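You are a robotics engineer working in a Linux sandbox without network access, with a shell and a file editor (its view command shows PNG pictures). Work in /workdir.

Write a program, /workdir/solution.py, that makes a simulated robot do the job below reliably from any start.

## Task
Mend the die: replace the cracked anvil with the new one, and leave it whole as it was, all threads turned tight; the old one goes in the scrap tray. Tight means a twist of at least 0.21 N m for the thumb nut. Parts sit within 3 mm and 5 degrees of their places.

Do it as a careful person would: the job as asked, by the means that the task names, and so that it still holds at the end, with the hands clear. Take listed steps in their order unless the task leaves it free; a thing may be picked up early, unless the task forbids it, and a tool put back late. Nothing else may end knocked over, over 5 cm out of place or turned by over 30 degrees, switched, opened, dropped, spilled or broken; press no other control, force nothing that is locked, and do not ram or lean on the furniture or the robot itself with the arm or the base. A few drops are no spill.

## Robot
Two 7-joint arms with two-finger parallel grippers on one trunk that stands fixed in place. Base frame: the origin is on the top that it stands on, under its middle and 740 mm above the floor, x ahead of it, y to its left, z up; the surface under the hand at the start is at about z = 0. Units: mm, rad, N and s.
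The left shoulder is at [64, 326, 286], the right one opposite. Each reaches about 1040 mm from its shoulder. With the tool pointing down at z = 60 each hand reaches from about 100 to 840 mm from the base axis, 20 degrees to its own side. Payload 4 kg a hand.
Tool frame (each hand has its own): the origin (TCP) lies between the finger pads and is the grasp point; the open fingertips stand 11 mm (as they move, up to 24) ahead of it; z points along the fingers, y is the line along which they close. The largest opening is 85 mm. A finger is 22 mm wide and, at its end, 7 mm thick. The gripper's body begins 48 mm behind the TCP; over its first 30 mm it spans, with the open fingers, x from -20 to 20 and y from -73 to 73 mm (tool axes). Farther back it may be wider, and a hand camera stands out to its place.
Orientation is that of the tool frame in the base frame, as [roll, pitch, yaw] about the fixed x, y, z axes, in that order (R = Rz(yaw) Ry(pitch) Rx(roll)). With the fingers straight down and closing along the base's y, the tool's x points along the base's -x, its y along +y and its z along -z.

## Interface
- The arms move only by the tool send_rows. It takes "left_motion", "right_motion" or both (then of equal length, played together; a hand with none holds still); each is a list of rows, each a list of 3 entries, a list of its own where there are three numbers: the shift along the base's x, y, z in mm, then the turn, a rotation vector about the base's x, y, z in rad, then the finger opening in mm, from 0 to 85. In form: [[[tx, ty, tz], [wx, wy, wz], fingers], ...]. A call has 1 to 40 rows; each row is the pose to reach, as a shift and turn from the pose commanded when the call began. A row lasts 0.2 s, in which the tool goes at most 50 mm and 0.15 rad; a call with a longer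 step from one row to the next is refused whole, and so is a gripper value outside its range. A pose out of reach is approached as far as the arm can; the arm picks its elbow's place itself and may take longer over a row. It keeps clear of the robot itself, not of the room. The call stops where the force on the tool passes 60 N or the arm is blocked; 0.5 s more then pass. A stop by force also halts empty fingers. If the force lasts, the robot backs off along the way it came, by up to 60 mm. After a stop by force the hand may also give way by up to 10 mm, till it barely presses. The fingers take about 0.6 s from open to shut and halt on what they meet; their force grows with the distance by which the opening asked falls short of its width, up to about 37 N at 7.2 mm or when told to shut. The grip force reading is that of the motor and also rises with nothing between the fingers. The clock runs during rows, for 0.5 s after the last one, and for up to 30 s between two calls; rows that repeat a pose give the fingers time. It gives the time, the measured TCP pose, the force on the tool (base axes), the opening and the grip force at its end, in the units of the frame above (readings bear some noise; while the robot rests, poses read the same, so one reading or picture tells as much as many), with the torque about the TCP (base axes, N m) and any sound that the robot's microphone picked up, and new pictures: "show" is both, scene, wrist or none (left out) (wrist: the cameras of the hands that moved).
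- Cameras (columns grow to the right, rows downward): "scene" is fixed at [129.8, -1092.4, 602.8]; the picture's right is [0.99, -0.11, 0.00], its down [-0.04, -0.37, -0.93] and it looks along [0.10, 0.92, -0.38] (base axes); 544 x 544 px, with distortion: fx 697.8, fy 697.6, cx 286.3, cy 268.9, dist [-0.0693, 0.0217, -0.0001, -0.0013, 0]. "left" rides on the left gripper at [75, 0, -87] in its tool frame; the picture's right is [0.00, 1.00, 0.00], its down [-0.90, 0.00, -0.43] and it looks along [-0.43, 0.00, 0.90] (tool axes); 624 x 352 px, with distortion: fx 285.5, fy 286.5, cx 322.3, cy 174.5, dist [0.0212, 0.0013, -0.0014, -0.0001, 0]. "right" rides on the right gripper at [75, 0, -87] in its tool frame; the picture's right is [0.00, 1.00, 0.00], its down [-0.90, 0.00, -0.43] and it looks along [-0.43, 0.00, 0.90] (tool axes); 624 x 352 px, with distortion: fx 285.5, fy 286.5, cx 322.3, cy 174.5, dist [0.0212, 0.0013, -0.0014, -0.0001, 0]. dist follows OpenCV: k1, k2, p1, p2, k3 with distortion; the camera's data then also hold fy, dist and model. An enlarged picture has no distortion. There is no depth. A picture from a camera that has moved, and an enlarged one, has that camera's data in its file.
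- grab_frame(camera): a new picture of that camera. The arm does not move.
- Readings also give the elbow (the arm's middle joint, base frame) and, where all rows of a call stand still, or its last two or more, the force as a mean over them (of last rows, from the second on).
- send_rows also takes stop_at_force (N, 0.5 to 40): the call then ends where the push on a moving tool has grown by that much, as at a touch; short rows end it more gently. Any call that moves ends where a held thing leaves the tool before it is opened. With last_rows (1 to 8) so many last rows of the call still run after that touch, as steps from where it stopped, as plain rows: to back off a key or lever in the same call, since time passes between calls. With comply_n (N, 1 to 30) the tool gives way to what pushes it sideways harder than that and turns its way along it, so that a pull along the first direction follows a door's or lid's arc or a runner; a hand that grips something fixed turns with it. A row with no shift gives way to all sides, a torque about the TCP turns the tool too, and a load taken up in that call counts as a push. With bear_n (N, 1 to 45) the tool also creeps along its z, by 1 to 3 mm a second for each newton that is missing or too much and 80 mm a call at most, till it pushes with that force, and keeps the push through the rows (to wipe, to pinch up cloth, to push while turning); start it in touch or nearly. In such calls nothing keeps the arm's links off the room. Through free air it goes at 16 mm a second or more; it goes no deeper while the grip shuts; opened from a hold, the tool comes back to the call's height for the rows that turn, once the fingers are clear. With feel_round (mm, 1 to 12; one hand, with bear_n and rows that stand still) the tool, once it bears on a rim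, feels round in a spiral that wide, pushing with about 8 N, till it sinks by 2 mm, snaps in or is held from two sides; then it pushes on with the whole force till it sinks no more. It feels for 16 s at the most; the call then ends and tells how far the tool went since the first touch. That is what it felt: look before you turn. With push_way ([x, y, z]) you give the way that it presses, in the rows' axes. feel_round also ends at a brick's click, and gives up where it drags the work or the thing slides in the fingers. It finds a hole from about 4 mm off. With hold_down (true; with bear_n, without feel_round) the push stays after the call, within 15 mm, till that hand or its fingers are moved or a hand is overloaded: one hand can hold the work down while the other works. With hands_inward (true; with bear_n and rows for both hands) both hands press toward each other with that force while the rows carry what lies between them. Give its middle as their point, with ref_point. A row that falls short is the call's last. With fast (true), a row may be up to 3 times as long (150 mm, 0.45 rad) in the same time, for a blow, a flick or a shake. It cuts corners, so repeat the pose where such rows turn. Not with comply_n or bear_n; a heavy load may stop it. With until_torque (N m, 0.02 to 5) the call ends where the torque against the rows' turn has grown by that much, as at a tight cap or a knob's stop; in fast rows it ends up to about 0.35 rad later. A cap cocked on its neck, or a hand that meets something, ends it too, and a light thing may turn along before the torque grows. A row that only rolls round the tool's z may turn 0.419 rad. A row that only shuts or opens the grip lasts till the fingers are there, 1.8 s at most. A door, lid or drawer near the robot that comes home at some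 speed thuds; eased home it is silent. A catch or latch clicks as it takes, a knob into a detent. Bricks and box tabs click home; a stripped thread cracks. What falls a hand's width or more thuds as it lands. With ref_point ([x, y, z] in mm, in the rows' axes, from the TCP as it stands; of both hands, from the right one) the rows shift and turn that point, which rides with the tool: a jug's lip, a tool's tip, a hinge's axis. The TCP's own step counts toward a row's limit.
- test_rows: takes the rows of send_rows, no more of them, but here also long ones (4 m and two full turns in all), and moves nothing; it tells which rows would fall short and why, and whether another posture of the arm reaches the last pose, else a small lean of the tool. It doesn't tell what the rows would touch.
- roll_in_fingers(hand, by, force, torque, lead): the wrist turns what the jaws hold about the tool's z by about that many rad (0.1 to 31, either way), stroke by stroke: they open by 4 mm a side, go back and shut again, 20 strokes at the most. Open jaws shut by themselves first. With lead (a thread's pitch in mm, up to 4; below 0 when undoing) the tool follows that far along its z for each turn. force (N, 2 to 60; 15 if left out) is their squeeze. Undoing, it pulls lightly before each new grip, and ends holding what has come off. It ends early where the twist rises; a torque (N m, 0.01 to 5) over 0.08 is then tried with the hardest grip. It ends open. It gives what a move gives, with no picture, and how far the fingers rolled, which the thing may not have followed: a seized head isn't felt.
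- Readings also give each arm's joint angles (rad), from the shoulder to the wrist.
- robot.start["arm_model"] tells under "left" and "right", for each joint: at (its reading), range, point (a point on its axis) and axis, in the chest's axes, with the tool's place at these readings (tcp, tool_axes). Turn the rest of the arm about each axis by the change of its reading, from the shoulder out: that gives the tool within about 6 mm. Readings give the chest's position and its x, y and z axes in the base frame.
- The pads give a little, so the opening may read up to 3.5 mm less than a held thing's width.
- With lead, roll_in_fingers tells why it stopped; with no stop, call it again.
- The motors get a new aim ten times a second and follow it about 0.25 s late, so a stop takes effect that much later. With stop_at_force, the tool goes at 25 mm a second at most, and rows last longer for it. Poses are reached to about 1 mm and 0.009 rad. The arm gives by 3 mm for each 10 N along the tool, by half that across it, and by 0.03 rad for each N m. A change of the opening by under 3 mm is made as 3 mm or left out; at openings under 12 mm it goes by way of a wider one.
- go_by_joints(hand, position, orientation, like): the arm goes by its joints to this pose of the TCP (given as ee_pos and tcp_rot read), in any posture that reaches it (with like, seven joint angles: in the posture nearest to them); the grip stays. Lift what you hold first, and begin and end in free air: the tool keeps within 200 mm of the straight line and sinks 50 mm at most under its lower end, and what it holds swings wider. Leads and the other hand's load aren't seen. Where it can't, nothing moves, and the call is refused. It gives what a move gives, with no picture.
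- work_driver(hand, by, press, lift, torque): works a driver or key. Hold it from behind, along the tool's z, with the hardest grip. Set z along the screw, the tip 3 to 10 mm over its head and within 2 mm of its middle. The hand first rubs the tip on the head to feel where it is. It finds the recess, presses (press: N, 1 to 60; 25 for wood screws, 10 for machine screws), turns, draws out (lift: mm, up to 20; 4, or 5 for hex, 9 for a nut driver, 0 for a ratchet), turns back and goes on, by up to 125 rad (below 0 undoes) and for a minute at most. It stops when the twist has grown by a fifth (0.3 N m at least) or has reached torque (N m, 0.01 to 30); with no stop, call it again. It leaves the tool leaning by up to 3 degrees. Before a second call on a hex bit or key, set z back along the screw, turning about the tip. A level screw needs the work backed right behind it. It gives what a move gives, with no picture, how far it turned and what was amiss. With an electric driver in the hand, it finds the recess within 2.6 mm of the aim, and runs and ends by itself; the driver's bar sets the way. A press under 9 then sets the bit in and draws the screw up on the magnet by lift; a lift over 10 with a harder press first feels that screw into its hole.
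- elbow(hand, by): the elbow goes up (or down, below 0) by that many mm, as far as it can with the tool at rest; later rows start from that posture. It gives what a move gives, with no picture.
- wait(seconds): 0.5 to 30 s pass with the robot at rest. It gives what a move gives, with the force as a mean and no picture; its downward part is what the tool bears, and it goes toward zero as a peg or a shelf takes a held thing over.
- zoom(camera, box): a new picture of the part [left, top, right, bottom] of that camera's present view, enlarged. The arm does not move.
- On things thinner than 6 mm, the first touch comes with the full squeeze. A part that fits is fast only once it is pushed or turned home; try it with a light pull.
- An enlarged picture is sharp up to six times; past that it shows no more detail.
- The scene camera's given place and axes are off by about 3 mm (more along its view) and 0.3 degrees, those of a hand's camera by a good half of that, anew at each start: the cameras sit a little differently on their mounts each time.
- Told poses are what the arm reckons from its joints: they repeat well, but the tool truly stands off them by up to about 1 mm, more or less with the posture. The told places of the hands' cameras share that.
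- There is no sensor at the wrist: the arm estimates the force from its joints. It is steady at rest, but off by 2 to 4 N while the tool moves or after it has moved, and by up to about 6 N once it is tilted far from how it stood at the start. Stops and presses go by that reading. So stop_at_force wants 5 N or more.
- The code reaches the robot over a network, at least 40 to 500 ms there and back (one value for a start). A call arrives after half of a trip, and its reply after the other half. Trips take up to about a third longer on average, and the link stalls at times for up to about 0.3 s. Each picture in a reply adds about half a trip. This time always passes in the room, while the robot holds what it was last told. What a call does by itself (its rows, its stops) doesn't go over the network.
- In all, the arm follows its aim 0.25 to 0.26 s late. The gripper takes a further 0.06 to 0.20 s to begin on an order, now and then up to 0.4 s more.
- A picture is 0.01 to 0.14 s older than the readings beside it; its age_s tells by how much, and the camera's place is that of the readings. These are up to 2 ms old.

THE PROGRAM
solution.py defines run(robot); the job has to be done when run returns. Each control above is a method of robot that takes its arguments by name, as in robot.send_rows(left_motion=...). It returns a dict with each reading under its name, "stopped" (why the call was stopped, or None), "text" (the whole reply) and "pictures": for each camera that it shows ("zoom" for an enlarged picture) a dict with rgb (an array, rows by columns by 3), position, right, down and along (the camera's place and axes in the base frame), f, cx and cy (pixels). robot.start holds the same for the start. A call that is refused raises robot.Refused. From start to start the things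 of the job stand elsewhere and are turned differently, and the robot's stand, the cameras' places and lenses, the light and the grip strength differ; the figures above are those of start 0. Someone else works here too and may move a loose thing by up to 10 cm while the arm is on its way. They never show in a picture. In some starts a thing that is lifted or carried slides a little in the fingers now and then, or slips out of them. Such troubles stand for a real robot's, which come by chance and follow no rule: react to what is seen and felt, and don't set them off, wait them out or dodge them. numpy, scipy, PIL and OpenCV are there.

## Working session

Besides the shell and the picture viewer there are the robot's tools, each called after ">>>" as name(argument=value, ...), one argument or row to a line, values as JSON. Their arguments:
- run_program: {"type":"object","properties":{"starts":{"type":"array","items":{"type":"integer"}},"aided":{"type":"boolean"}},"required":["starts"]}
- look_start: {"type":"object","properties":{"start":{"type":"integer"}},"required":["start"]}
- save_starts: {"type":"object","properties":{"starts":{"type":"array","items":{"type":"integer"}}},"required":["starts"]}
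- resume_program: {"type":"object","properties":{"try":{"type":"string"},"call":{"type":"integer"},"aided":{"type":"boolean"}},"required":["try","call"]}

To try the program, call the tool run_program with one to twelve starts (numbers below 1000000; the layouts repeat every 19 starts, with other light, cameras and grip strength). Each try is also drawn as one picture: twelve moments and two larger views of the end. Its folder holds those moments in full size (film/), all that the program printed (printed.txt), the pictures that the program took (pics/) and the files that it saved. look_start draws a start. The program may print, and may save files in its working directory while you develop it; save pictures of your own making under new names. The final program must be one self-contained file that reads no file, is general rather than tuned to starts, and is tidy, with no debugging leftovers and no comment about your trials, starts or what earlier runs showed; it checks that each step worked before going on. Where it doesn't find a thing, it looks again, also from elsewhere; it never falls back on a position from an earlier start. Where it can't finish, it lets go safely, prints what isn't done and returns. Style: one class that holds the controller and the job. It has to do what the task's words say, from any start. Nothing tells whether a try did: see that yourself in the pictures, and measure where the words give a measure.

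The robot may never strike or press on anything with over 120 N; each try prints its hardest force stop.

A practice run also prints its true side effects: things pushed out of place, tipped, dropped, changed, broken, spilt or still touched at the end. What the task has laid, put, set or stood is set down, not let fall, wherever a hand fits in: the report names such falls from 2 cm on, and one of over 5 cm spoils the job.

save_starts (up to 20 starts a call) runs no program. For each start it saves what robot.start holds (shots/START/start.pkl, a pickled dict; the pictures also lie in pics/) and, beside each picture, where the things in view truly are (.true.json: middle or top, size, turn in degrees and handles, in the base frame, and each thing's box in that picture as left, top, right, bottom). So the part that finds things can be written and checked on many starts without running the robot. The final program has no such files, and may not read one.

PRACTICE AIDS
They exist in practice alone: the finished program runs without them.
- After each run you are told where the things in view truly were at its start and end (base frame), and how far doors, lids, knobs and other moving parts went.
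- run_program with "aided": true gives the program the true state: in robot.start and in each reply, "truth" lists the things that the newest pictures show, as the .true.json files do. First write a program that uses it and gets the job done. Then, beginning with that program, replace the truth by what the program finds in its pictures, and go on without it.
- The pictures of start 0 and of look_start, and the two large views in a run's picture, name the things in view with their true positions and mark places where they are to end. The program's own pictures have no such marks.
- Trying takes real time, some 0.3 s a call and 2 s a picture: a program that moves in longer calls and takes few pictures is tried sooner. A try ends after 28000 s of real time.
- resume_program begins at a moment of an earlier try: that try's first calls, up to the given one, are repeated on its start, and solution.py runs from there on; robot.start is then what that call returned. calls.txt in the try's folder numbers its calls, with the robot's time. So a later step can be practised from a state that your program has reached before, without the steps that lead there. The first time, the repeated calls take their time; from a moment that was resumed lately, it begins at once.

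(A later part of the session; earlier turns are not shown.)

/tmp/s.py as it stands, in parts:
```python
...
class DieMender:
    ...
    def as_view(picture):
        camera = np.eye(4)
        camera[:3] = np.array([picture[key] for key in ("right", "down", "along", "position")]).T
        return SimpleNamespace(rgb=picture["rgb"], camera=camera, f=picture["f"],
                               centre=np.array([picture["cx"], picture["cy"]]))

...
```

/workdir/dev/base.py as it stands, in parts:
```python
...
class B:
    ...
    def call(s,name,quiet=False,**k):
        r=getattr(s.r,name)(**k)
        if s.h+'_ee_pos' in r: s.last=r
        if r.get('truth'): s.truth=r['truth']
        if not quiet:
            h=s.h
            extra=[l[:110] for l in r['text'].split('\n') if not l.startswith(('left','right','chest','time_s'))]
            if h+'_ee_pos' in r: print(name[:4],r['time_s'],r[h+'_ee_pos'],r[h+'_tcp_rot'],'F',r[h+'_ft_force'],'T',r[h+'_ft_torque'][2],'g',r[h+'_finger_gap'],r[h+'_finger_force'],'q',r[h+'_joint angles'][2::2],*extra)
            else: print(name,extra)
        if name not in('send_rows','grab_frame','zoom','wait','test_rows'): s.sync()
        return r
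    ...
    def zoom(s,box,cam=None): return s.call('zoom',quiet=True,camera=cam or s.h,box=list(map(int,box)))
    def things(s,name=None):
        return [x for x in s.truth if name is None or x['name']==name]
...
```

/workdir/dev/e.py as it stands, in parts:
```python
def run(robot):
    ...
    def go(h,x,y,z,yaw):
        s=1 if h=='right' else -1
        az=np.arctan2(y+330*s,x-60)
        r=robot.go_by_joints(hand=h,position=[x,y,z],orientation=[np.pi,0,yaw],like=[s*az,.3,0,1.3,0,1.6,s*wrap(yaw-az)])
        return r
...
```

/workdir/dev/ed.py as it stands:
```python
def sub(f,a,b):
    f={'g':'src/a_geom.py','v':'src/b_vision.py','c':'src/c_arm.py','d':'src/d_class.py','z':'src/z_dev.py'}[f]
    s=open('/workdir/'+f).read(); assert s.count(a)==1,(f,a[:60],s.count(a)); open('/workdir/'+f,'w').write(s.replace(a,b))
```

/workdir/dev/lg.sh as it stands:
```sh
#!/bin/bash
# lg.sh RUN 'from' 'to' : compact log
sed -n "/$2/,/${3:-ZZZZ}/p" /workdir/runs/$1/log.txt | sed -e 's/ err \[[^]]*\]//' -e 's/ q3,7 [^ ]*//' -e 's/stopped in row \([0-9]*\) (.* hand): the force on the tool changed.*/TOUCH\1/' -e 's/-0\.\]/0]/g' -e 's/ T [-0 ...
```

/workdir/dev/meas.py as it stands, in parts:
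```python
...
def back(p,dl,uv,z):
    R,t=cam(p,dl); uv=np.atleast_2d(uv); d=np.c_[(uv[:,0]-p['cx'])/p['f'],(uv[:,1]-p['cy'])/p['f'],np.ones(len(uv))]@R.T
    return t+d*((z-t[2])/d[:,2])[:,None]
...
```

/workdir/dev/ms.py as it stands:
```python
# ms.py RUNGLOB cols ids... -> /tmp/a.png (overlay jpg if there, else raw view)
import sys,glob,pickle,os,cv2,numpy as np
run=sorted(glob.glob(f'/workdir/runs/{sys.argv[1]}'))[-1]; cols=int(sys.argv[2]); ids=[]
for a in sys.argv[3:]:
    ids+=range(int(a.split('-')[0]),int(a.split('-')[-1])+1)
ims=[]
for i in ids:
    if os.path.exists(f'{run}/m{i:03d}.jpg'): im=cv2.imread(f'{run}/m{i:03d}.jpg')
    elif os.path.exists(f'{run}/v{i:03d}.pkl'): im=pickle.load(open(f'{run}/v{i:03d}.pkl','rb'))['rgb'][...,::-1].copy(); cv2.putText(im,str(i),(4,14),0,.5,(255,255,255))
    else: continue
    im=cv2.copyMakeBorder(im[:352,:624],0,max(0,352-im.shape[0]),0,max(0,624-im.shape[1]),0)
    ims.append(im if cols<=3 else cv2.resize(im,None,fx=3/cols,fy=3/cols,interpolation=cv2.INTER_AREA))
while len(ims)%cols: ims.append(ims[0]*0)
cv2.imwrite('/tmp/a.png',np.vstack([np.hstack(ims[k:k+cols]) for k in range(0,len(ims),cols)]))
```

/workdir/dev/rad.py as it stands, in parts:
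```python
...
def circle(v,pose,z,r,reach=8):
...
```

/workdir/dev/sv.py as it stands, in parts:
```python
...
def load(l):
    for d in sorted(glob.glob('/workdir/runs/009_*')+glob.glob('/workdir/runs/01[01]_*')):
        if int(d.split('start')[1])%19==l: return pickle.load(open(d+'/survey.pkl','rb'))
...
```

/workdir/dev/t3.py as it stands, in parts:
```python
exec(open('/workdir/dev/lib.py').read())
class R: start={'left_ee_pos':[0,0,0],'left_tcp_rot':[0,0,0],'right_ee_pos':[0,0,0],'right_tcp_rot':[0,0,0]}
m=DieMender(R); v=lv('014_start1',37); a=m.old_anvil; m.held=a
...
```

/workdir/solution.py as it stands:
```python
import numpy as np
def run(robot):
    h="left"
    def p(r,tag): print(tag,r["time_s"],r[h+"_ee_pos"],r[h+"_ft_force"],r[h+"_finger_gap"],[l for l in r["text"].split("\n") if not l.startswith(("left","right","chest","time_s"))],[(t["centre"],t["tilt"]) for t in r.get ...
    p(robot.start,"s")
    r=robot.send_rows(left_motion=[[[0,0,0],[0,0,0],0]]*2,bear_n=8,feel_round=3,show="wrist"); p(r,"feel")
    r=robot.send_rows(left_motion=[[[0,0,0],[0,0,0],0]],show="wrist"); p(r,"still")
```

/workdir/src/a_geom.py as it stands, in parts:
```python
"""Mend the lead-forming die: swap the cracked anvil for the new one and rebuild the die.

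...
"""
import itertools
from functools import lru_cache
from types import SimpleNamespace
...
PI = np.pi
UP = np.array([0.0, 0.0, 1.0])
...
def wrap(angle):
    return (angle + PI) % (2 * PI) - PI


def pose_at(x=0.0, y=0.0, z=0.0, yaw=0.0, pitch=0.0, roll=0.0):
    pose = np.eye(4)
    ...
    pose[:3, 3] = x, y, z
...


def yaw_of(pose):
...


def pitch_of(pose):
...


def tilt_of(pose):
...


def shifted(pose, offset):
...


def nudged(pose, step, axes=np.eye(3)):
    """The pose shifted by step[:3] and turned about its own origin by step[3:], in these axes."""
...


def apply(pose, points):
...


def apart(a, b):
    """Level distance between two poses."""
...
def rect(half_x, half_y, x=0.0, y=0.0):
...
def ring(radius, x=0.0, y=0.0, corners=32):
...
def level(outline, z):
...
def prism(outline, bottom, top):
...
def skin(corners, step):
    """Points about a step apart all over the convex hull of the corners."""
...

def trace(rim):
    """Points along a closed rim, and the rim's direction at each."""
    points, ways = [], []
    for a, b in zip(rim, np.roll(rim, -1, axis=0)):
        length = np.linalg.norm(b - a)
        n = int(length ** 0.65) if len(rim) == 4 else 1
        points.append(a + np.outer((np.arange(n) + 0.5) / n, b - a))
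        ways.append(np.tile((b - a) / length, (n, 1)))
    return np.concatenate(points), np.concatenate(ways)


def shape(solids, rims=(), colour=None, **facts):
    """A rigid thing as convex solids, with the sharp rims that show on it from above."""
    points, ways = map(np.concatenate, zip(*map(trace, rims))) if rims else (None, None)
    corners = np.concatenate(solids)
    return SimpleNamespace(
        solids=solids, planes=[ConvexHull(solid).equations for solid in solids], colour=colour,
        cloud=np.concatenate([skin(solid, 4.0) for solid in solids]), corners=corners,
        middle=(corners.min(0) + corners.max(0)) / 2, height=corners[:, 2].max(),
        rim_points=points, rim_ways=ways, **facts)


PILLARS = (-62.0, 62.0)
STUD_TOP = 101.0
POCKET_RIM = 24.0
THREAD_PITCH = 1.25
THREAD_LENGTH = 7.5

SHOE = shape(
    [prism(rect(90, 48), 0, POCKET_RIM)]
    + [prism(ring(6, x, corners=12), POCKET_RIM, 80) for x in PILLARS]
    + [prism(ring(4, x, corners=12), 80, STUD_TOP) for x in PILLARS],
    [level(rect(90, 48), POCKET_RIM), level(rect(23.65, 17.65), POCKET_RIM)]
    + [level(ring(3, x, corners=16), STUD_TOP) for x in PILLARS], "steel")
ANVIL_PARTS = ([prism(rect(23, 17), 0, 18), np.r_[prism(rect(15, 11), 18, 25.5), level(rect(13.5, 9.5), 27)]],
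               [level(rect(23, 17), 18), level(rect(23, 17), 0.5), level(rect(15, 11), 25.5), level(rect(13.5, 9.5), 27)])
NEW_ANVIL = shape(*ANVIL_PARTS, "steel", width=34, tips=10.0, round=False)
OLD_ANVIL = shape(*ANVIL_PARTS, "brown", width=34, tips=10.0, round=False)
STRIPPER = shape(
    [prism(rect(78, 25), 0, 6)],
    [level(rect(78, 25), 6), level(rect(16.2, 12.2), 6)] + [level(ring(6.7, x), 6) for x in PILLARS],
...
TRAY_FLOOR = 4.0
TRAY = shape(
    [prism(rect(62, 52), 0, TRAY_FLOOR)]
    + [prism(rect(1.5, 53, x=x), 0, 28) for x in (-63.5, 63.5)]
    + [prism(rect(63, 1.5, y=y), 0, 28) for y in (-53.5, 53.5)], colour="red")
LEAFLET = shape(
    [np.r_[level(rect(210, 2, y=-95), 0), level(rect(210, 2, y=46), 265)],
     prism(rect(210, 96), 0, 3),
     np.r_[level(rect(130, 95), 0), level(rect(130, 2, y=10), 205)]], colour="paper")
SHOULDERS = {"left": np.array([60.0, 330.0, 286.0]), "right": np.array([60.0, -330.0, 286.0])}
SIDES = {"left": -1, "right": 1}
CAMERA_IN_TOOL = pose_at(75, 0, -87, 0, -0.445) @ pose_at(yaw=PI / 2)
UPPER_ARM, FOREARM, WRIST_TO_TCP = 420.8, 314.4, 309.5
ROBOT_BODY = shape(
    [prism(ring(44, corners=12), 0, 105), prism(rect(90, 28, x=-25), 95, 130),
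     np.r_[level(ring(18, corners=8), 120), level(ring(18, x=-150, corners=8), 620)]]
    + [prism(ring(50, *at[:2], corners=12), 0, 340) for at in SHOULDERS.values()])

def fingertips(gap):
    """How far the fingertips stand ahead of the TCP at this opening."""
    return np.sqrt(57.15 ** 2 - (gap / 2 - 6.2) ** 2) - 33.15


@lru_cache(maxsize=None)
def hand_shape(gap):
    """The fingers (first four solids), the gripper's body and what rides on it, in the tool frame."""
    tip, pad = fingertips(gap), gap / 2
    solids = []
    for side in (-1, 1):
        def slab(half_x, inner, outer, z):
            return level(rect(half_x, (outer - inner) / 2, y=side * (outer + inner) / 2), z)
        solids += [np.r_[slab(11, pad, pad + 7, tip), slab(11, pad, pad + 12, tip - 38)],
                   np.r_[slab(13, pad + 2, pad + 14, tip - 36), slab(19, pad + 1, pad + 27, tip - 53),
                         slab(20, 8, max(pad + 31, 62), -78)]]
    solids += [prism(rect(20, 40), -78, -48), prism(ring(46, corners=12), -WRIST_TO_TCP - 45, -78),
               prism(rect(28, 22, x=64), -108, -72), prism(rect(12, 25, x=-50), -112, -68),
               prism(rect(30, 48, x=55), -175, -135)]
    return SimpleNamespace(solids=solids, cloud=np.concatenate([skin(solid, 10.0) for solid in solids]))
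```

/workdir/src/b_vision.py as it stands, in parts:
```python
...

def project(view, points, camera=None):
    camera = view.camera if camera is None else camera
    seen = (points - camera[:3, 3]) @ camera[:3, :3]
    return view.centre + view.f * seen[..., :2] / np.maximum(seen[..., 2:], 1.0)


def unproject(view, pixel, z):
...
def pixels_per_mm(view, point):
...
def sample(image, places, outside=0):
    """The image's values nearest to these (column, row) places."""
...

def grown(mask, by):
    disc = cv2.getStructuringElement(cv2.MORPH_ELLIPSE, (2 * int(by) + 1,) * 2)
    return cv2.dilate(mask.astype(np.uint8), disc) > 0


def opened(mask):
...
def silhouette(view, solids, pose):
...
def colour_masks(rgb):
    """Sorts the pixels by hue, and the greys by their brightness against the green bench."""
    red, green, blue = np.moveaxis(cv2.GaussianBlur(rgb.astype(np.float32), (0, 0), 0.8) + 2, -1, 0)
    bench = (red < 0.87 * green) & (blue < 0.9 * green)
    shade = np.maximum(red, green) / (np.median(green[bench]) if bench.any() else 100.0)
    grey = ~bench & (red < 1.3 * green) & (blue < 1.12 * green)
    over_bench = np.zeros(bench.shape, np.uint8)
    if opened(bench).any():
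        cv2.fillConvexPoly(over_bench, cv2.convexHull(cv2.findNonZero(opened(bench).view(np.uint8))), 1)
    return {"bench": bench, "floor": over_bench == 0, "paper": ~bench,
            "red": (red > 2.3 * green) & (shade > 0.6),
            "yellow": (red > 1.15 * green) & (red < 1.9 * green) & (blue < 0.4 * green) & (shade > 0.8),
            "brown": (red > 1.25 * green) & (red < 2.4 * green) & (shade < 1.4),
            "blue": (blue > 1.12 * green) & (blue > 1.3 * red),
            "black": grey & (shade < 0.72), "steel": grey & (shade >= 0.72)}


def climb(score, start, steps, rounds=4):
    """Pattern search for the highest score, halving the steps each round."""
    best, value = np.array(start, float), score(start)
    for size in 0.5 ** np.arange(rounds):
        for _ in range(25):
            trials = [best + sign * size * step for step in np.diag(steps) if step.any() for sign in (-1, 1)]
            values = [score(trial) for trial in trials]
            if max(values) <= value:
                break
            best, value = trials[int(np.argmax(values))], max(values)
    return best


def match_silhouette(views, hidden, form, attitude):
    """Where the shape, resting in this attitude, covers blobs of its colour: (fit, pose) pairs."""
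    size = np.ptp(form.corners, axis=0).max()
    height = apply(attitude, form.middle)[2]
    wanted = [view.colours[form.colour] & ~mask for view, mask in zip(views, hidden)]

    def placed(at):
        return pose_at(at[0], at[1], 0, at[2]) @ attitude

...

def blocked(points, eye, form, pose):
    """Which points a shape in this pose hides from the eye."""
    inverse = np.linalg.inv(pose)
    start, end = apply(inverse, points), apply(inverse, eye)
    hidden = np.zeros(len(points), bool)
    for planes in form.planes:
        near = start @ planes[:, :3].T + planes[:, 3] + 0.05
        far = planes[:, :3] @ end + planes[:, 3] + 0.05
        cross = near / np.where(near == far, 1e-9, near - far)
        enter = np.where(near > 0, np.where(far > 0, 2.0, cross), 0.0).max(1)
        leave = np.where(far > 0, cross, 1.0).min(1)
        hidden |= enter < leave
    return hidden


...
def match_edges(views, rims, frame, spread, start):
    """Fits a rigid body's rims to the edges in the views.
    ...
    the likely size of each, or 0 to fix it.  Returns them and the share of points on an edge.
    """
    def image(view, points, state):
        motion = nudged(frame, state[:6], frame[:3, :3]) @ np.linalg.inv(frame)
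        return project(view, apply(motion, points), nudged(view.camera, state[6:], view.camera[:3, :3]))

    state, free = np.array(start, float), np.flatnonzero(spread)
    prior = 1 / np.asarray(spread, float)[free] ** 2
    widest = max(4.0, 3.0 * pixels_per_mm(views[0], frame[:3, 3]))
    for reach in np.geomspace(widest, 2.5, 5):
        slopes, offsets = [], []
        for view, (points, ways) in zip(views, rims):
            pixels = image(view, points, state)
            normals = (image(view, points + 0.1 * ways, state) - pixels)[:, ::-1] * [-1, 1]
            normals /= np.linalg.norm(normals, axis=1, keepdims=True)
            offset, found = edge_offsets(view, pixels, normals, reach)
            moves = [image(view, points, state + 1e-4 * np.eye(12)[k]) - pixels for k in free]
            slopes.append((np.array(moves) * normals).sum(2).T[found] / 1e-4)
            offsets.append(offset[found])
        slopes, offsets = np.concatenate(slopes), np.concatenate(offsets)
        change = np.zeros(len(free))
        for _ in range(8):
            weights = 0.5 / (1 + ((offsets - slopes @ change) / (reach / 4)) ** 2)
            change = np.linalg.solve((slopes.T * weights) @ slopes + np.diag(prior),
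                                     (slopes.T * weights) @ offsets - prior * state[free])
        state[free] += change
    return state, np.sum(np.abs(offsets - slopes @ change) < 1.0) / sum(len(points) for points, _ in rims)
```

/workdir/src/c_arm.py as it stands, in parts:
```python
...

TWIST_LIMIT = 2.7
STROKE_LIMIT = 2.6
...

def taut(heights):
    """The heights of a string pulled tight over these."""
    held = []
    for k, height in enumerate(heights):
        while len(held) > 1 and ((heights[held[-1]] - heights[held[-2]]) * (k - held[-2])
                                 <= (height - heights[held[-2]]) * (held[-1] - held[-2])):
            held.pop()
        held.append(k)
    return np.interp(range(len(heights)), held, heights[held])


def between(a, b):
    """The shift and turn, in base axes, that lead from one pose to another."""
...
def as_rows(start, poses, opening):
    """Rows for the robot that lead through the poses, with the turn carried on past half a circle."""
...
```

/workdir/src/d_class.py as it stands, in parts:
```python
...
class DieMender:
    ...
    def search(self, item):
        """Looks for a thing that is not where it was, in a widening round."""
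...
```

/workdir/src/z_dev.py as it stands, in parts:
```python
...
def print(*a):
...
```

View /tmp/b.png

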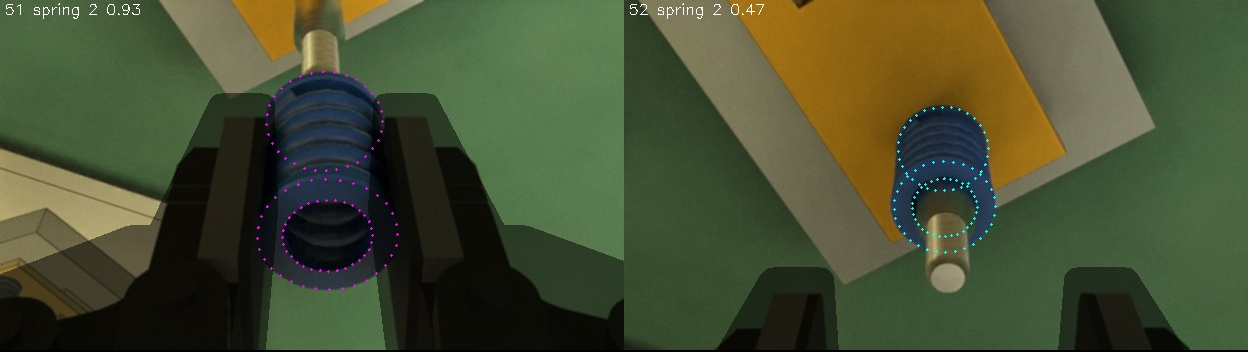

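```bash
cd /workdir
mkdir -p dev/old && cp src/*.py dev/old/
dev/lg.sh 016_start6 "STEP take_off punch" "STEP take_off spring 2" | grep -vE "^# [0-9]* t[0-9]* . [0-9]* [0-9]+ " | cut -c1-170 | head -16; grep -E "MEAS.*(spring|new anvil)" runs/016_start6/log.txt runs/016_start9/log.txt | cut -d: -f2 | cut -c1-150 | head -22; python dev/ms.py 016_start6 3 18 19 20 26 55 56
```

```text
STEP take_off punch plate # 130
# 132 t328 l 29  [588.2,84.5,170.7,-41.31,0] F [-1.3,-0.5,0.1] g 66.00
MEAS [19] die True 0.95 d [-0.11,-0.03,-0.22] [0.,0.,0.09] -> [583.55,88.58,-0.29,139.,0] true [(583, 89, 0, 139, 0)]
# 135 t330 l 4  [583.6,89.3,120.2,-41.2,0] F [-1.5,-0.2,0.7] g 60.00
# 137 t334 l 1  [583.8,88.5,89.5,-41.2,0] F [-2.1,-0.2,0.8] g 50.00
# 140 t339 l 10  [656.2,260.2,83.6,-41.2,0] F [-1.,0.9,-2.8] g 50.00
# 143 t341 l 3  [656.1,260.1,83.7,-41.2,0] F [-1.1,0.9,-2.9] g 50.00
# 146 t343 l 3  [656.1,260.1,83.7,-41.2,0] F [-1.1,0.8,-2.8] g 50.00
# 149 t345 l 3  [656.1,260.1,83.7,-41.2,0] F [-1.,0.7,-2.9] g 50.00
PRINT Setback: no free spot for the punch plate.
# 153 t349 l 3  [655.8,260.5,83.5,-41.2,0] F [-1.4,-0.3,-3.8] g 50.00
# 156 t351 l 3  [655.9,260.4,83.8,-41.2,0] F [-1.3,-0.3,-3.9] g 50.00
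# 159 t353 l 3  [655.9,260.4,83.8,-41.2,0] F [-1.4,-0.3,-3.7] g 50.00
# 162 t355 l 3  [667.3,260.5,83.1,-41.2,0] F [-2.9,-0.6,-3.3] g 50.00
MEAS [28] punch plate True 0.92 d [0.39,0.13,-0.65] [0.,-0.29,0.] -> [667.23,260.41,49.96,138.8,-0.29] true [(667, 260, 50, 139, 0)]
GRIP [0.,0.13,33.14] 0.29
  MEAS [32] spring 2 True 0.93 d [-2.12,-0.16,1.04] [0.,-2.15,0.] -> [545.5,-26.16,48.51,138.8,-2.03] true [(548, -28, 50, 139, 0)] 0.0s
  MEAS [33] spring 2 True 0.94 d [1.28,-1.87,0.04] [0.,0.,0.] -> [549.28,-29.87,0.04,138.8,-0.] true [(549, -30, 0, 139, 0)] 0.0s
  MEAS [39] spring 1 True 0.97 d [-1.89,0.11,1.62] [0.,-2.3,0.] -> [582.21,226.39,48.16,138.64,-2.07] true [(584, 224, 50, 139, 0)] 0.0s
  MEAS [40] spring 1 True 0.96 d [2.47,-1.32,0.02] [0.,0.,0.] -> [586.47,222.68,0.02,138.63,-0.] true [(587, 223, 0, 139, 0)] 0.0s
  MEAS [49] new anvil True 0.83 d [0.39,1.6,-0.03] [0.,0.,2.85] -> [438.96,-55.54,-0.03,62.85,-0.] true [(439, -55, 0, 63, 0)] 0.2s
  MEAS [51] new anvil True 0.78 d [-0.31,-0.26,0.13] [0.,0.27,0.] -> [583.95,89.44,37.54,138.86,0.27] true [(584, 89, 38, 139, 0)] 0.1s
  MEAS [52] new anvil True 0.83 d [-0.35,0.04,0.37] [0.,-0.08,0.] -> [583.24,88.36,37.17,138.92,-0.1] true [(583, 88, 37, 139, 1)] 0.2s
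  MEAS [53] new anvil True 0.80 d [0.03,0.42,-0.26] [0.,0.18,0.] -> [583.51,88.65,37.83,138.4,0.13] true [(584, 88, 38, 138, 0)] 0.2s
  MEAS [54] new anvil True 0.78 d [0.23,-0.13,-0.07] [0.,-0.1,0.] -> [584.64,89.32,38.09,138.92,0.03] true [(585, 89, 38, 139, 0)] 0.2s
  MEAS [55] new anvil True 0.80 d [0.13,0.05,-0.17] [0.,-0.04,0.] -> [583.73,89.44,38.07,138.4,-0.18] true [(584, 89, 38, 138, 1)] 0.2s
  MEAS [56] new anvil True 0.85 d [-0.13,0.14,-0.04] [0.,0.,0.05] -> [583.65,88.72,15.89,138.91,-0.] true [(584, 88, 16, 139, 0)] 0.0s
  MEAS [61] spring 1 True 0.94 d [0.26,0.16,0.03] [0.,0.,0.] -> [586.74,222.84,0.05,138.63,-0.] true [(587, 223, 0, 139, 0)] 0.0s
  MEAS [63] spring 1 True 1.00 d [-0.08,-0.29,0.19] [0.,0.12,0.] -> [630.29,47.83,115.26,116.19,0.31] true [(630, 47, 115, 116, 0)] 0.0s
  MEAS [64] spring 1 True 0.90 d [-0.28,0.37,2.08] [0.,0.,0.] -> [630.21,48.26,41.94,138.96,-0.] true [(630, 49, 40, 114, 0)] 0.0s
  MEAS [67] spring 1 True 0.94 d [0.14,-0.44,1.73] [0.,-0.06,0.] -> [629.76,47.47,113.56,161.32,0.17] true [(630, 47, 113, 135, 0)] 0.0s
  MEAS [68] spring 1 True 0.80 d [0.37,-0.12,0.6] [0.,0.,0.] -> [630.54,47.7,40.5,139.,-0.] true [(631, 48, 40, 135, 0)] 0.0s
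  MEAS [69] spring 2 True 0.96 d [-0.1,0.04,0.04] [0.,0.,0.] -> [549.18,-29.83,0.07,138.8,-0.] true [(549, -30, 0, 139, 0)] 0.0s
  MEAS [71] spring 2 True 0.98 d [-1.54,-0.03,1.39] [0.,-2.11,0.] -> [533.39,129.48,113.39,161.39,-1.82] true [(536, 128, 115, 162, 0)] 0.0s
  MEAS [72] spring 2 True 0.77 d [0.3,-0.52,-0.07] [0.,0.,0.] -> [537.,128.54,39.77,138.87,-0.] true [(537, 129, 40, 162, 0)] 0.0s
  MEAS [23] spring 2 True 0.95 d [-2.28,0.1,1.77] [0.,-2.25,0.] -> [391.98,172.93,48.24,110.97,1.9] true [(392, 176, 50, -66, 0)] 0.0s
  MEAS [24] spring 2 True 0.87 d [1.14,2.48,-0.03] [0.,0.,0.] -> [393.14,178.48,-0.03,110.96,-0.] true [(392, 179, 0, -66, 0)] 0.0s
  MEAS [27] spring 1 True 0.95 d [-2.07,0.23,1.3] [0.,-2.01,0.] -> [426.33,53.23,48.29,111.01,1.18] true [(428, 56, 50, -69, 0)] 0.0s
```

View /tmp/a.png

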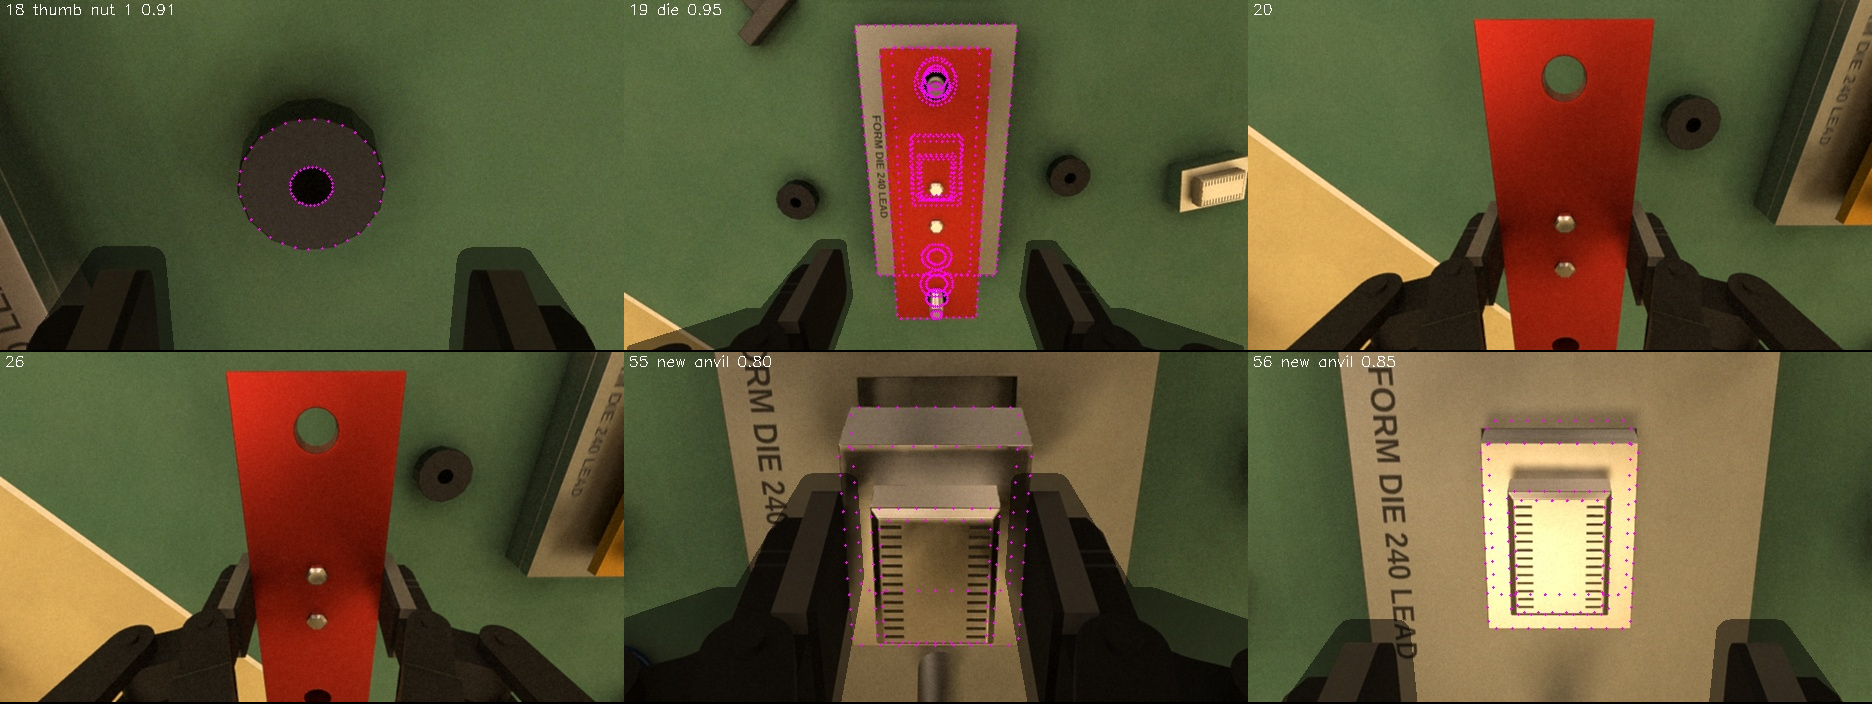

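```bash
cd /workdir && python - <<'E'
import re,numpy as np
for s in (6,9,11,12):
    E=[]
    for l in open(f'runs/016_start{s}/log.txt'):
        m=re.search(r'# (\d+) t\d+ (.) send (\d+)  \[.*err \[([^\]]*)\]',l)
        if m and int(m[3])>2: E.append([float(x) for x in m[4].split(',')])
    E=np.array(E); print(s,[c.mean(0).round(1).tolist() for c in np.array_split(E,7)],E.std(0).round(2))
E
grep -ho "stopped in row.*" runs/016_start*/log.txt | sed 's/row [0-9]*/row/;s/(.* hand)//' | sort | uniq -c; cat dev/t1.py dev/sv.py | head -60
```

```text
6 [[0.0, 0.2, 0.2], [0.2, 0.1, -0.1], [-0.1, 0.3, -0.1], [-0.2, 0.4, 0.0], [-0.5, -0.2, 0.2], [0.4, -0.3, 0.4], [0.2, -0.2, 0.3]] [0.46 0.52 0.42]
9 [[0.2, -0.0, 0.3], [0.2, 0.4, 0.1], [0.0, 0.0, -0.0], [-0.3, -0.1, -0.2], [0.0, 0.2, 0.3], [-0.0, 0.0, 0.0], [0.6, -0.3, 0.4]] [0.5  0.48 0.42]
11 [[0.3, -0.1, 0.3], [-0.2, 0.1, 0.1], [-0.2, 0.0, -0.0], [0.1, 0.2, -0.4], [0.1, -0.1, 0.1], [0.6, -0.1, -0.1], [0.3, -0.2, 0.2]] [0.61 0.53 0.55]
12 [[0.0, -0.0, -0.4], [-0.0, 0.1, 0.0], [-0.1, -0.0, -0.1], [-0.5, -0.1, -0.9], [-0.1, 0.2, -0.2], [0.3, 0.3, 0.1], [-0.1, -0.0, 0.4]] [0.48 0.41 0.64]
     99 stopped in row : the force on the tool changed by as much as was asked; the commanded pose now lies on the row's line, as far along as the tool got
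from ov import *
def mk2(p):
    v=mk(p); v.colours=colour_masks(v.rgb); v.fine=v.rgb.astype(np.float32)
    tool=pose_at(*p['pos'],p['rot'][2],p['rot'][1],p['rot'][0]); v.hand=grown(silhouette(v,hand_shape(85).solids[:4],tool),5); return v
if __name__=='__main__':
  for l in range(19):
    d=load(l); T={t['name']:t for t in d['truth'] if 'centre' in t}; V=[mk2(p) for p in d['views'][:4]]
    known=[(ROBOT_BODY,np.eye(4))]; out=[]; t0=time.time()
    def hid(): return [v.hand|grown(np.any([silhouette(v,s.solids,p) for s,p in known],0),3) for v in V]
    for name,form,att in(('scrap tray',TRAY,np.eye(4)),('die shoe',PUNCH,pose_at(z=56)),('die leaflet',LEAFLET,np.eye(4)),('anvil',NEW_ANVIL,np.eye(4))):
        h=hid()
        h=[a|v.colours['floor'] for a,v in zip(h,V)]
        f=sorted(match_silhouette(V,h,form,att),key=lambda a:-a[0])
        if not f: out.append(name+' NONE'); continue
        q,p=f[0]; known.append((form,p))
        if form is PUNCH: known.append((SHOE,shifted(p,-56*UP)))
        others=[a for a,b in f[1:] if apart(b,p)>25]
        if name=='anvil': out.append(str([(round(float(a),2),int(b[0,3]),int(b[1,3])) for a,b in f[1:] if apart(b,p)>25 and a>.4][::4]))
        if name in T:
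            e=p[:2,3]-T[name]['centre'][:2]; m=1 if form is LEAFLET else 2; ey=np.degrees(wrap(m*(yaw_of(p)-np.radians(T[name]['yaw'])))/m)
            out.append(f"{name[-5:]} {q:.2f}/{max(others+[0]):.2f} e{np.hypot(*e):.0f},{ey:.0f}")
        else: out.append(f"{name[-5:]} {q:.2f}/{max(others+[0]):.2f} @{p[0,3]:.0f},{p[1,3]:.0f}")
    print(l,' | '.join(out),f"{time.time()-t0:.1f}s")
import sys,glob,pickle
from PIL import Image, ImageDraw
def load(l):
    for d in sorted(glob.glob('/workdir/runs/009_*')+glob.glob('/workdir/runs/01[01]_*')):
        if int(d.split('start')[1])%19==l: return pickle.load(open(d+'/survey.pkl','rb'))
if __name__=='__main__':
    ls=[int(a) for a in sys.argv[1:]]
    W=Image.new('RGB',(624*3,352*((4*len(ls)+2)//3))); k=0
    for l in ls:
        for v in load(l)['views'][:4]:
            i=Image.fromarray(v['rgb']); ImageDraw.Draw(i).text((3,3),f"{l} {v['hand']}",fill=(255,0,255)); W.paste(i,(k%3*624,k//3*352)); k+=1
    W.save('/tmp/a.png')
```

```bash
cd /workdir && python - <<'E'
exec(open('dev/ed.py').read())
s=open('src/a_geom.py').read()
head=s[:s.index('def trace(rim):')]
tail='''def trace(rim):
    """Points along a closed rim or a single edge, and the direction at each."""
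    points, ways = [], []
    for a, b in zip(rim, rim[1:] if len(rim) == 2 else np.roll(rim, -1, axis=0)):
        length = np.linalg.norm(b - a)
        n = int(length ** 0.65) if len(rim) <= 4 else 1
        points.append(a + np.outer((np.arange(n) + 0.5) / n, b - a))
        ways.append(np.tile((b - a) / length, (n, 1)))
    return np.concatenate(points), np.concatenate(ways)


def shape(solids, rims=(), colour=None):
    """A rigid thing as convex solids, with the sharp rims that show on it."""
    points, ways = map(np.concatenate, zip(*map(trace, rims))) if rims else (None, None)
    corners = np.concatenate(solids)
    return SimpleNamespace(
        solids=solids, planes=[ConvexHull(solid).equations for solid in solids], colour=colour,
        cloud=np.concatenate([skin(solid, 4.0) for solid in solids]), corners=corners,
        middle=(corners.min(0) + corners.max(0)) / 2, height=corners[:, 2].max(),
        rim_points=points, rim_ways=ways, round=False)


def fingertips(gap):
    """How far the fingertips stand ahead of the TCP at this opening."""
    return np.sqrt(57.15 ** 2 - (gap / 2 - 6.2) ** 2) - 33.15


def holds_of(form, waist, depths, widths):
    """The ways to grip a shape, each with the tool's pose in the shape's frame.

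    The fingers close across it, along it or over its top and bottom, for each of these three widths
    that is given, and their tips reach past the point at the waist's height by one of the depths.
    """
    jaws = [(0, pose_at(z=waist, yaw=spin)) for spin in (np.arange(6) * PI / 6 if form.round else [0])]
    jaws += [(1, pose_at(z=waist, yaw=PI / 2)), (2, pose_at(*form.middle, roll=PI / 2))]
    holds = []
    for (kind, frame), swing, flip in itertools.product(jaws, np.arange(-17, 19) * PI / 18, (0, PI)):
        approach = frame @ pose_at(pitch=swing, roll=PI) @ pose_at(yaw=flip)
        for depth in depths if widths[kind] else ():
            tool = shifted(approach, (depth - fingertips(widths[kind])) * approach[:3, 2])
            x, _, z = apply(np.linalg.inv(tool), form.cloud[::7]).T
            if not np.any((z < -44) & (abs(x) < 26) | (z < -66)):
                holds.append(SimpleNamespace(tool=tool, width=widths[kind], square=swing == 0 and kind < 2,
                                             cost=0.15 * (depths[0] - depth) + 0.6 * kind))
    return holds


def part_shape(solids, rims, colour, grip, lies, rests, is_round=False, reversible=False):
    """The shape of a part that is handled.

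    lies are the (pitch, roll) pairs in which it may be found after a fall, and rests the tilts
    at which it may be stood on the bench while it is turned upright again.
    """
    form = shape(solids, rims, colour)
    form.round, form.reversible, form.rests = is_round, reversible, (0, *rests)
    form.attitudes = [pose_at(pitch=pitch, roll=roll) for pitch, roll in ((0, 0), *lies)]
    form.holds = holds_of(form, **grip)
    return form


def anvil_shape(colour):
    base = prism(rect(23, 17), 0.5, 18)
    return part_shape(
        [prism(rect(23, 17), 0, 18), np.r_[prism(rect(15, 11), 18, 25.5), level(rect(13.5, 9.5), 27)]],
        [base[:4], base[4:], *(base[k::4] for k in range(4)), level(rect(15, 11), 25.5), level(rect(13.5, 9.5), 27)],
        colour, dict(waist=9, depths=(5, 2, -1, -3), widths=(34, 46, None)),
        lies=((PI / 2, 0), (0, PI / 2), (PI, 0)), rests=(PI / 2, PI))


PILLARS = (-62.0, 62.0)
STUD_TOP = 101.0
POCKET_RIM = 24.0
TRAY_FLOOR = 4.0
THREAD_PITCH = 1.25
THREAD_LENGTH = 7.5
NUT_WIDTH = 29.5

SHOE = shape(
    [prism(rect(90, 48), 0, POCKET_RIM)]
    + [prism(ring(6, x, corners=12), POCKET_RIM, 80) for x in PILLARS]
    + [prism(ring(4, x, corners=12), 80, STUD_TOP) for x in PILLARS],
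    [level(rect(90, 48), POCKET_RIM), level(rect(23.65, 17.65), POCKET_RIM)]
    + [level(ring(3, x, corners=16), STUD_TOP) for x in PILLARS], "steel")
NEW_ANVIL = anvil_shape("steel")
OLD_ANVIL = anvil_shape("brown")
STRIPPER = part_shape(
    [prism(rect(78, 25), 0, 6)],
    [level(rect(78, 25), 6), level(rect(16.2, 12.2), 6)] + [level(ring(6.7, x), 6) for x in PILLARS],
    "yellow", dict(waist=3, depths=(8, 2.3), widths=(50, None, 6)),
    lies=((0.3, 0), (0, 0.5), (0, 1.1)), rests=(0.75,), reversible=True)
SPRING = part_shape(
    [prism(ring(11, corners=16), 0, 32)], [level(ring(10.6), 32), level(ring(6.8), 32), level(ring(11), 0)],
    "blue", dict(waist=16, depths=(4, 1, -2), widths=(22, None, 32)),
    lies=((PI / 2, 0),), rests=(PI / 2,), is_round=True, reversible=True)
PUNCH = part_shape(
    [prism(rect(78, 25), 16, 30), prism(rect(15, 11), 0, 16)],
    [level(rect(78, 25), 30)] + [level(ring(6.7, x), 30) for x in PILLARS],
    "red", dict(waist=23, depths=(10, 5, 1, -2), widths=(50, None, None)),
    lies=((0.25, 0), (0, 0.85), (0, PI / 2), (PI / 2, 0), (PI, 0)), rests=(PI / 2, PI))
NUT = part_shape(
    [prism(ring(15, corners=16), 5, 16), prism(ring(9, corners=16), 0, 5)],
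    [level(ring(14.55), 16), level(ring(4.3), 16), level(ring(14.55), 5), level(ring(8.7), 0), level(ring(4.3), 0)],
    "black", dict(waist=10.5, depths=(7.3, 4, 1), widths=(NUT_WIDTH, None, 16)),
    lies=((PI / 2, 0), (PI, 0)), rests=(PI / 2, PI), is_round=True)
'''
mid=s[s.index('TRAY = shape('):s.index('def fingertips(gap):')]
rest=s[s.index('@lru_cache(maxsize=None)\ndef hand_shape'):]
extra='''

def standing(form, attitude):
    """The attitude, shifted so that the shape stands on z = 0 with its middle over the origin."""
    return shifted(attitude, -np.r_[apply(attitude, form.middle)[:2], apply(attitude, form.corners)[:, 2].min()])


def tidied(form, pose):
    """The same lie of a shape, told as near to upright as its symmetry allows and snapped to the bench."""
    middle = apply(pose, form.middle)
    if form.reversible and pose[2, 2] < 0:
        pose = pose @ pose_at(roll=PI)
    if tilt_of(pose) < 0.05:
        turn = pose_at(yaw=yaw_of(pose))
    elif form.round:
        turn = pose_at(yaw=np.arctan2(pose[1, 2], pose[0, 2]), pitch=tilt_of(pose))
    else:
        turn = shifted(pose, -pose[:3, 3])
    pose = pose_at(*middle) @ turn @ pose_at(*-form.middle)
    lowest = apply(pose, form.corners)[:, 2].min()
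    return shifted(pose, -lowest * UP) if lowest < 2.5 else pose
'''
open('src/a_geom.py','w').write(head+tail+mid+rest+extra)

sub('v','''    return {"bench": bench, "floor": over_bench == 0, "paper": ~bench,''','''    return {"bench": bench, "floor": over_bench == 0, "paper": ~bench, "shade": shade,''')
s=open('src/b_vision.py').read()
a=s.index('def match_silhouette'); b=s.index('def blocked')
s=s[:a]+'''def silhouette_fit(views, evidence, form, pose):
    """From 0 to 1, how well a shape in this pose fills a patch of its colour, no more and no less."""
    hits, misses, shown = 0, 1, 0.0
    for view, weights in zip(views, evidence):
        inside = silhouette(view, form.solids, pose)
        around = grown(inside, min(25, 2 + 0.2 * np.sqrt(inside.sum()))) & ~inside
        counted = weights[inside & (weights != 0)]
        hits += np.count_nonzero(counted == 1)
        misses += np.sum(1 - counted) / 2 + np.count_nonzero(weights[around] == 1)
        whole = cv2.contourArea(cv2.convexHull(np.float32(project(view, apply(pose, form.corners)))))
        shown += len(counted) / max(whole, 1.0)
    return hits / (hits + misses) * min(1.0, shown / (0.3 * min(len(views), 4)))


def match_silhouette(views, evidence, form, attitudes, heights):
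    """Poses in which the shape covers blobs of its colour, as (fit, pose) pairs.

    It is tried standing in each attitude at each height; with several attitudes it may also end askew.
    """
    stride = np.ptp(form.corners, axis=0).max() / 8

    def placed(at, attitude):
        return nudged(pose_at(*at[:4]), np.r_[0, 0, 0, at[4:], 0]) @ attitude @ pose_at(*-form.middle)

    def gain(at, attitude):
        pose = placed(at, attitude)
        return sum(weights[silhouette(view, form.solids, pose)].sum() for view, weights in zip(views, evidence))

    def refined(at, attitude, steps):
        at = climb(lambda trial: gain(trial, attitude), at, steps)
        return gain(at, attitude), at, attitude

    found = []
    for view, weights in zip(views, evidence):
        _, _, stats, middles = cv2.connectedComponentsWithStats(opened(weights == 1).view(np.uint8))
        for area, middle in zip(stats[1:, cv2.CC_STAT_AREA], middles[1:]):
            expected = silhouette(view, form.solids, pose_at(*unproject(view, middle, heights[0]))).sum()
            if not 0.12 * expected < area < 4 * expected or any(
                    fit > 0.6 and sample(silhouette(view, form.solids, pose), middle[None]) for fit, pose in found):
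                continue
            trials = []
            for attitude in attitudes:
                rise = apply(standing(form, attitude), form.middle)[2]
                start = max((np.r_[unproject(view, middle, height + rise), yaw, 0, 0] for height in heights
                             for yaw in np.arange(12) * PI / 6), key=lambda at: gain(at, attitude))
                trials += [refined(start + (0, 0, 0, turn, 0, 0), attitude, [stride, stride, 0, 0.2, 0, 0])
                           for turn in np.arange(4) * PI / 2 if gain(start, attitude) > 0]
            if len(attitudes) > 1:
                trials.sort(key=lambda trial: -trial[0])
                trials += [refined(*trial[1:], [stride / 2] * 3 + [0.15] * 3) for trial in trials[:5]]
            poses = [placed(*trial[1:]) for trial in trials]
            found += [(silhouette_fit(views, evidence, form, pose), pose) for pose in poses]
    return found


'''+s[b:]
s=s.replace("def climb(score, start, steps, rounds=4):","def climb(score, start, steps):").replace("for size in 0.5 ** np.arange(rounds):","for size in 0.5 ** np.arange(5):")
s=s.replace('''    widest = max(4.0, 3.0 * pixels_per_mm(views[0], frame[:3, 3]))
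    for reach in np.geomspace(widest, 2.5, 5):''','''    scale = pixels_per_mm(views[0], frame[:3, 3])
    for reach in np.geomspace(max(4.0, 3.0 * scale), 2.5, 5):''')
s=s.replace('''    return state, np.sum(np.abs(offsets - slopes @ change) < 1.0) / sum(len(points) for points, _ in rims)''','''    on_edge = np.abs(offsets - slopes @ change) < max(1.0, 0.2 * scale)
    return state, on_edge.sum() / sum(len(points) for points, _ in rims)''')
open('src/b_vision.py','w').write(s)

s=open('src/c_arm.py').read()
a=s.index('TWIST_LIMIT'); b=s.index('def taut')
s=s[:a]+'''TWIST_LIMIT = 2.8
STROKE_LIMIT = 2.6
LEAN_LIMIT = 0.92
CELL = 2.0
MAP_CORNER = np.array([-400.0, -1000.0])
MAP_PLACES = np.stack(np.meshgrid(np.arange(900), np.arange(1000)), axis=-1) * CELL + MAP_CORNER


def cells(points):
    return (points[..., :2] - MAP_CORNER) / CELL


def on_map(view, mask, height):
    """Which places of the map, at this height, lie in the masked part of the view."""
    corners = np.float32([[0, 0], [0, 300], [600, 300], [600, 0]])
    places = np.float32([cells(unproject(view, corner, height)) for corner in corners])
    warp = cv2.getPerspectiveTransform(corners, places)
    return cv2.warpPerspective(mask.view(np.uint8), warp, MAP_PLACES.shape[1::-1], flags=cv2.INTER_NEAREST) > 0


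def polar(hand, tool):
    """A tool pose as seen from the shoulder: bearing, distance, twist from the bearing, pitch and roll."""
    x, y = tool[:2, 3] - SHOULDERS[hand][:2]
    bearing = np.arctan2(y, x)
    roll = np.arctan2(-tool[2, 1], -tool[2, 2])
    return np.array([bearing, np.hypot(x, y), wrap(yaw_of(tool) - bearing), pitch_of(tool), roll])


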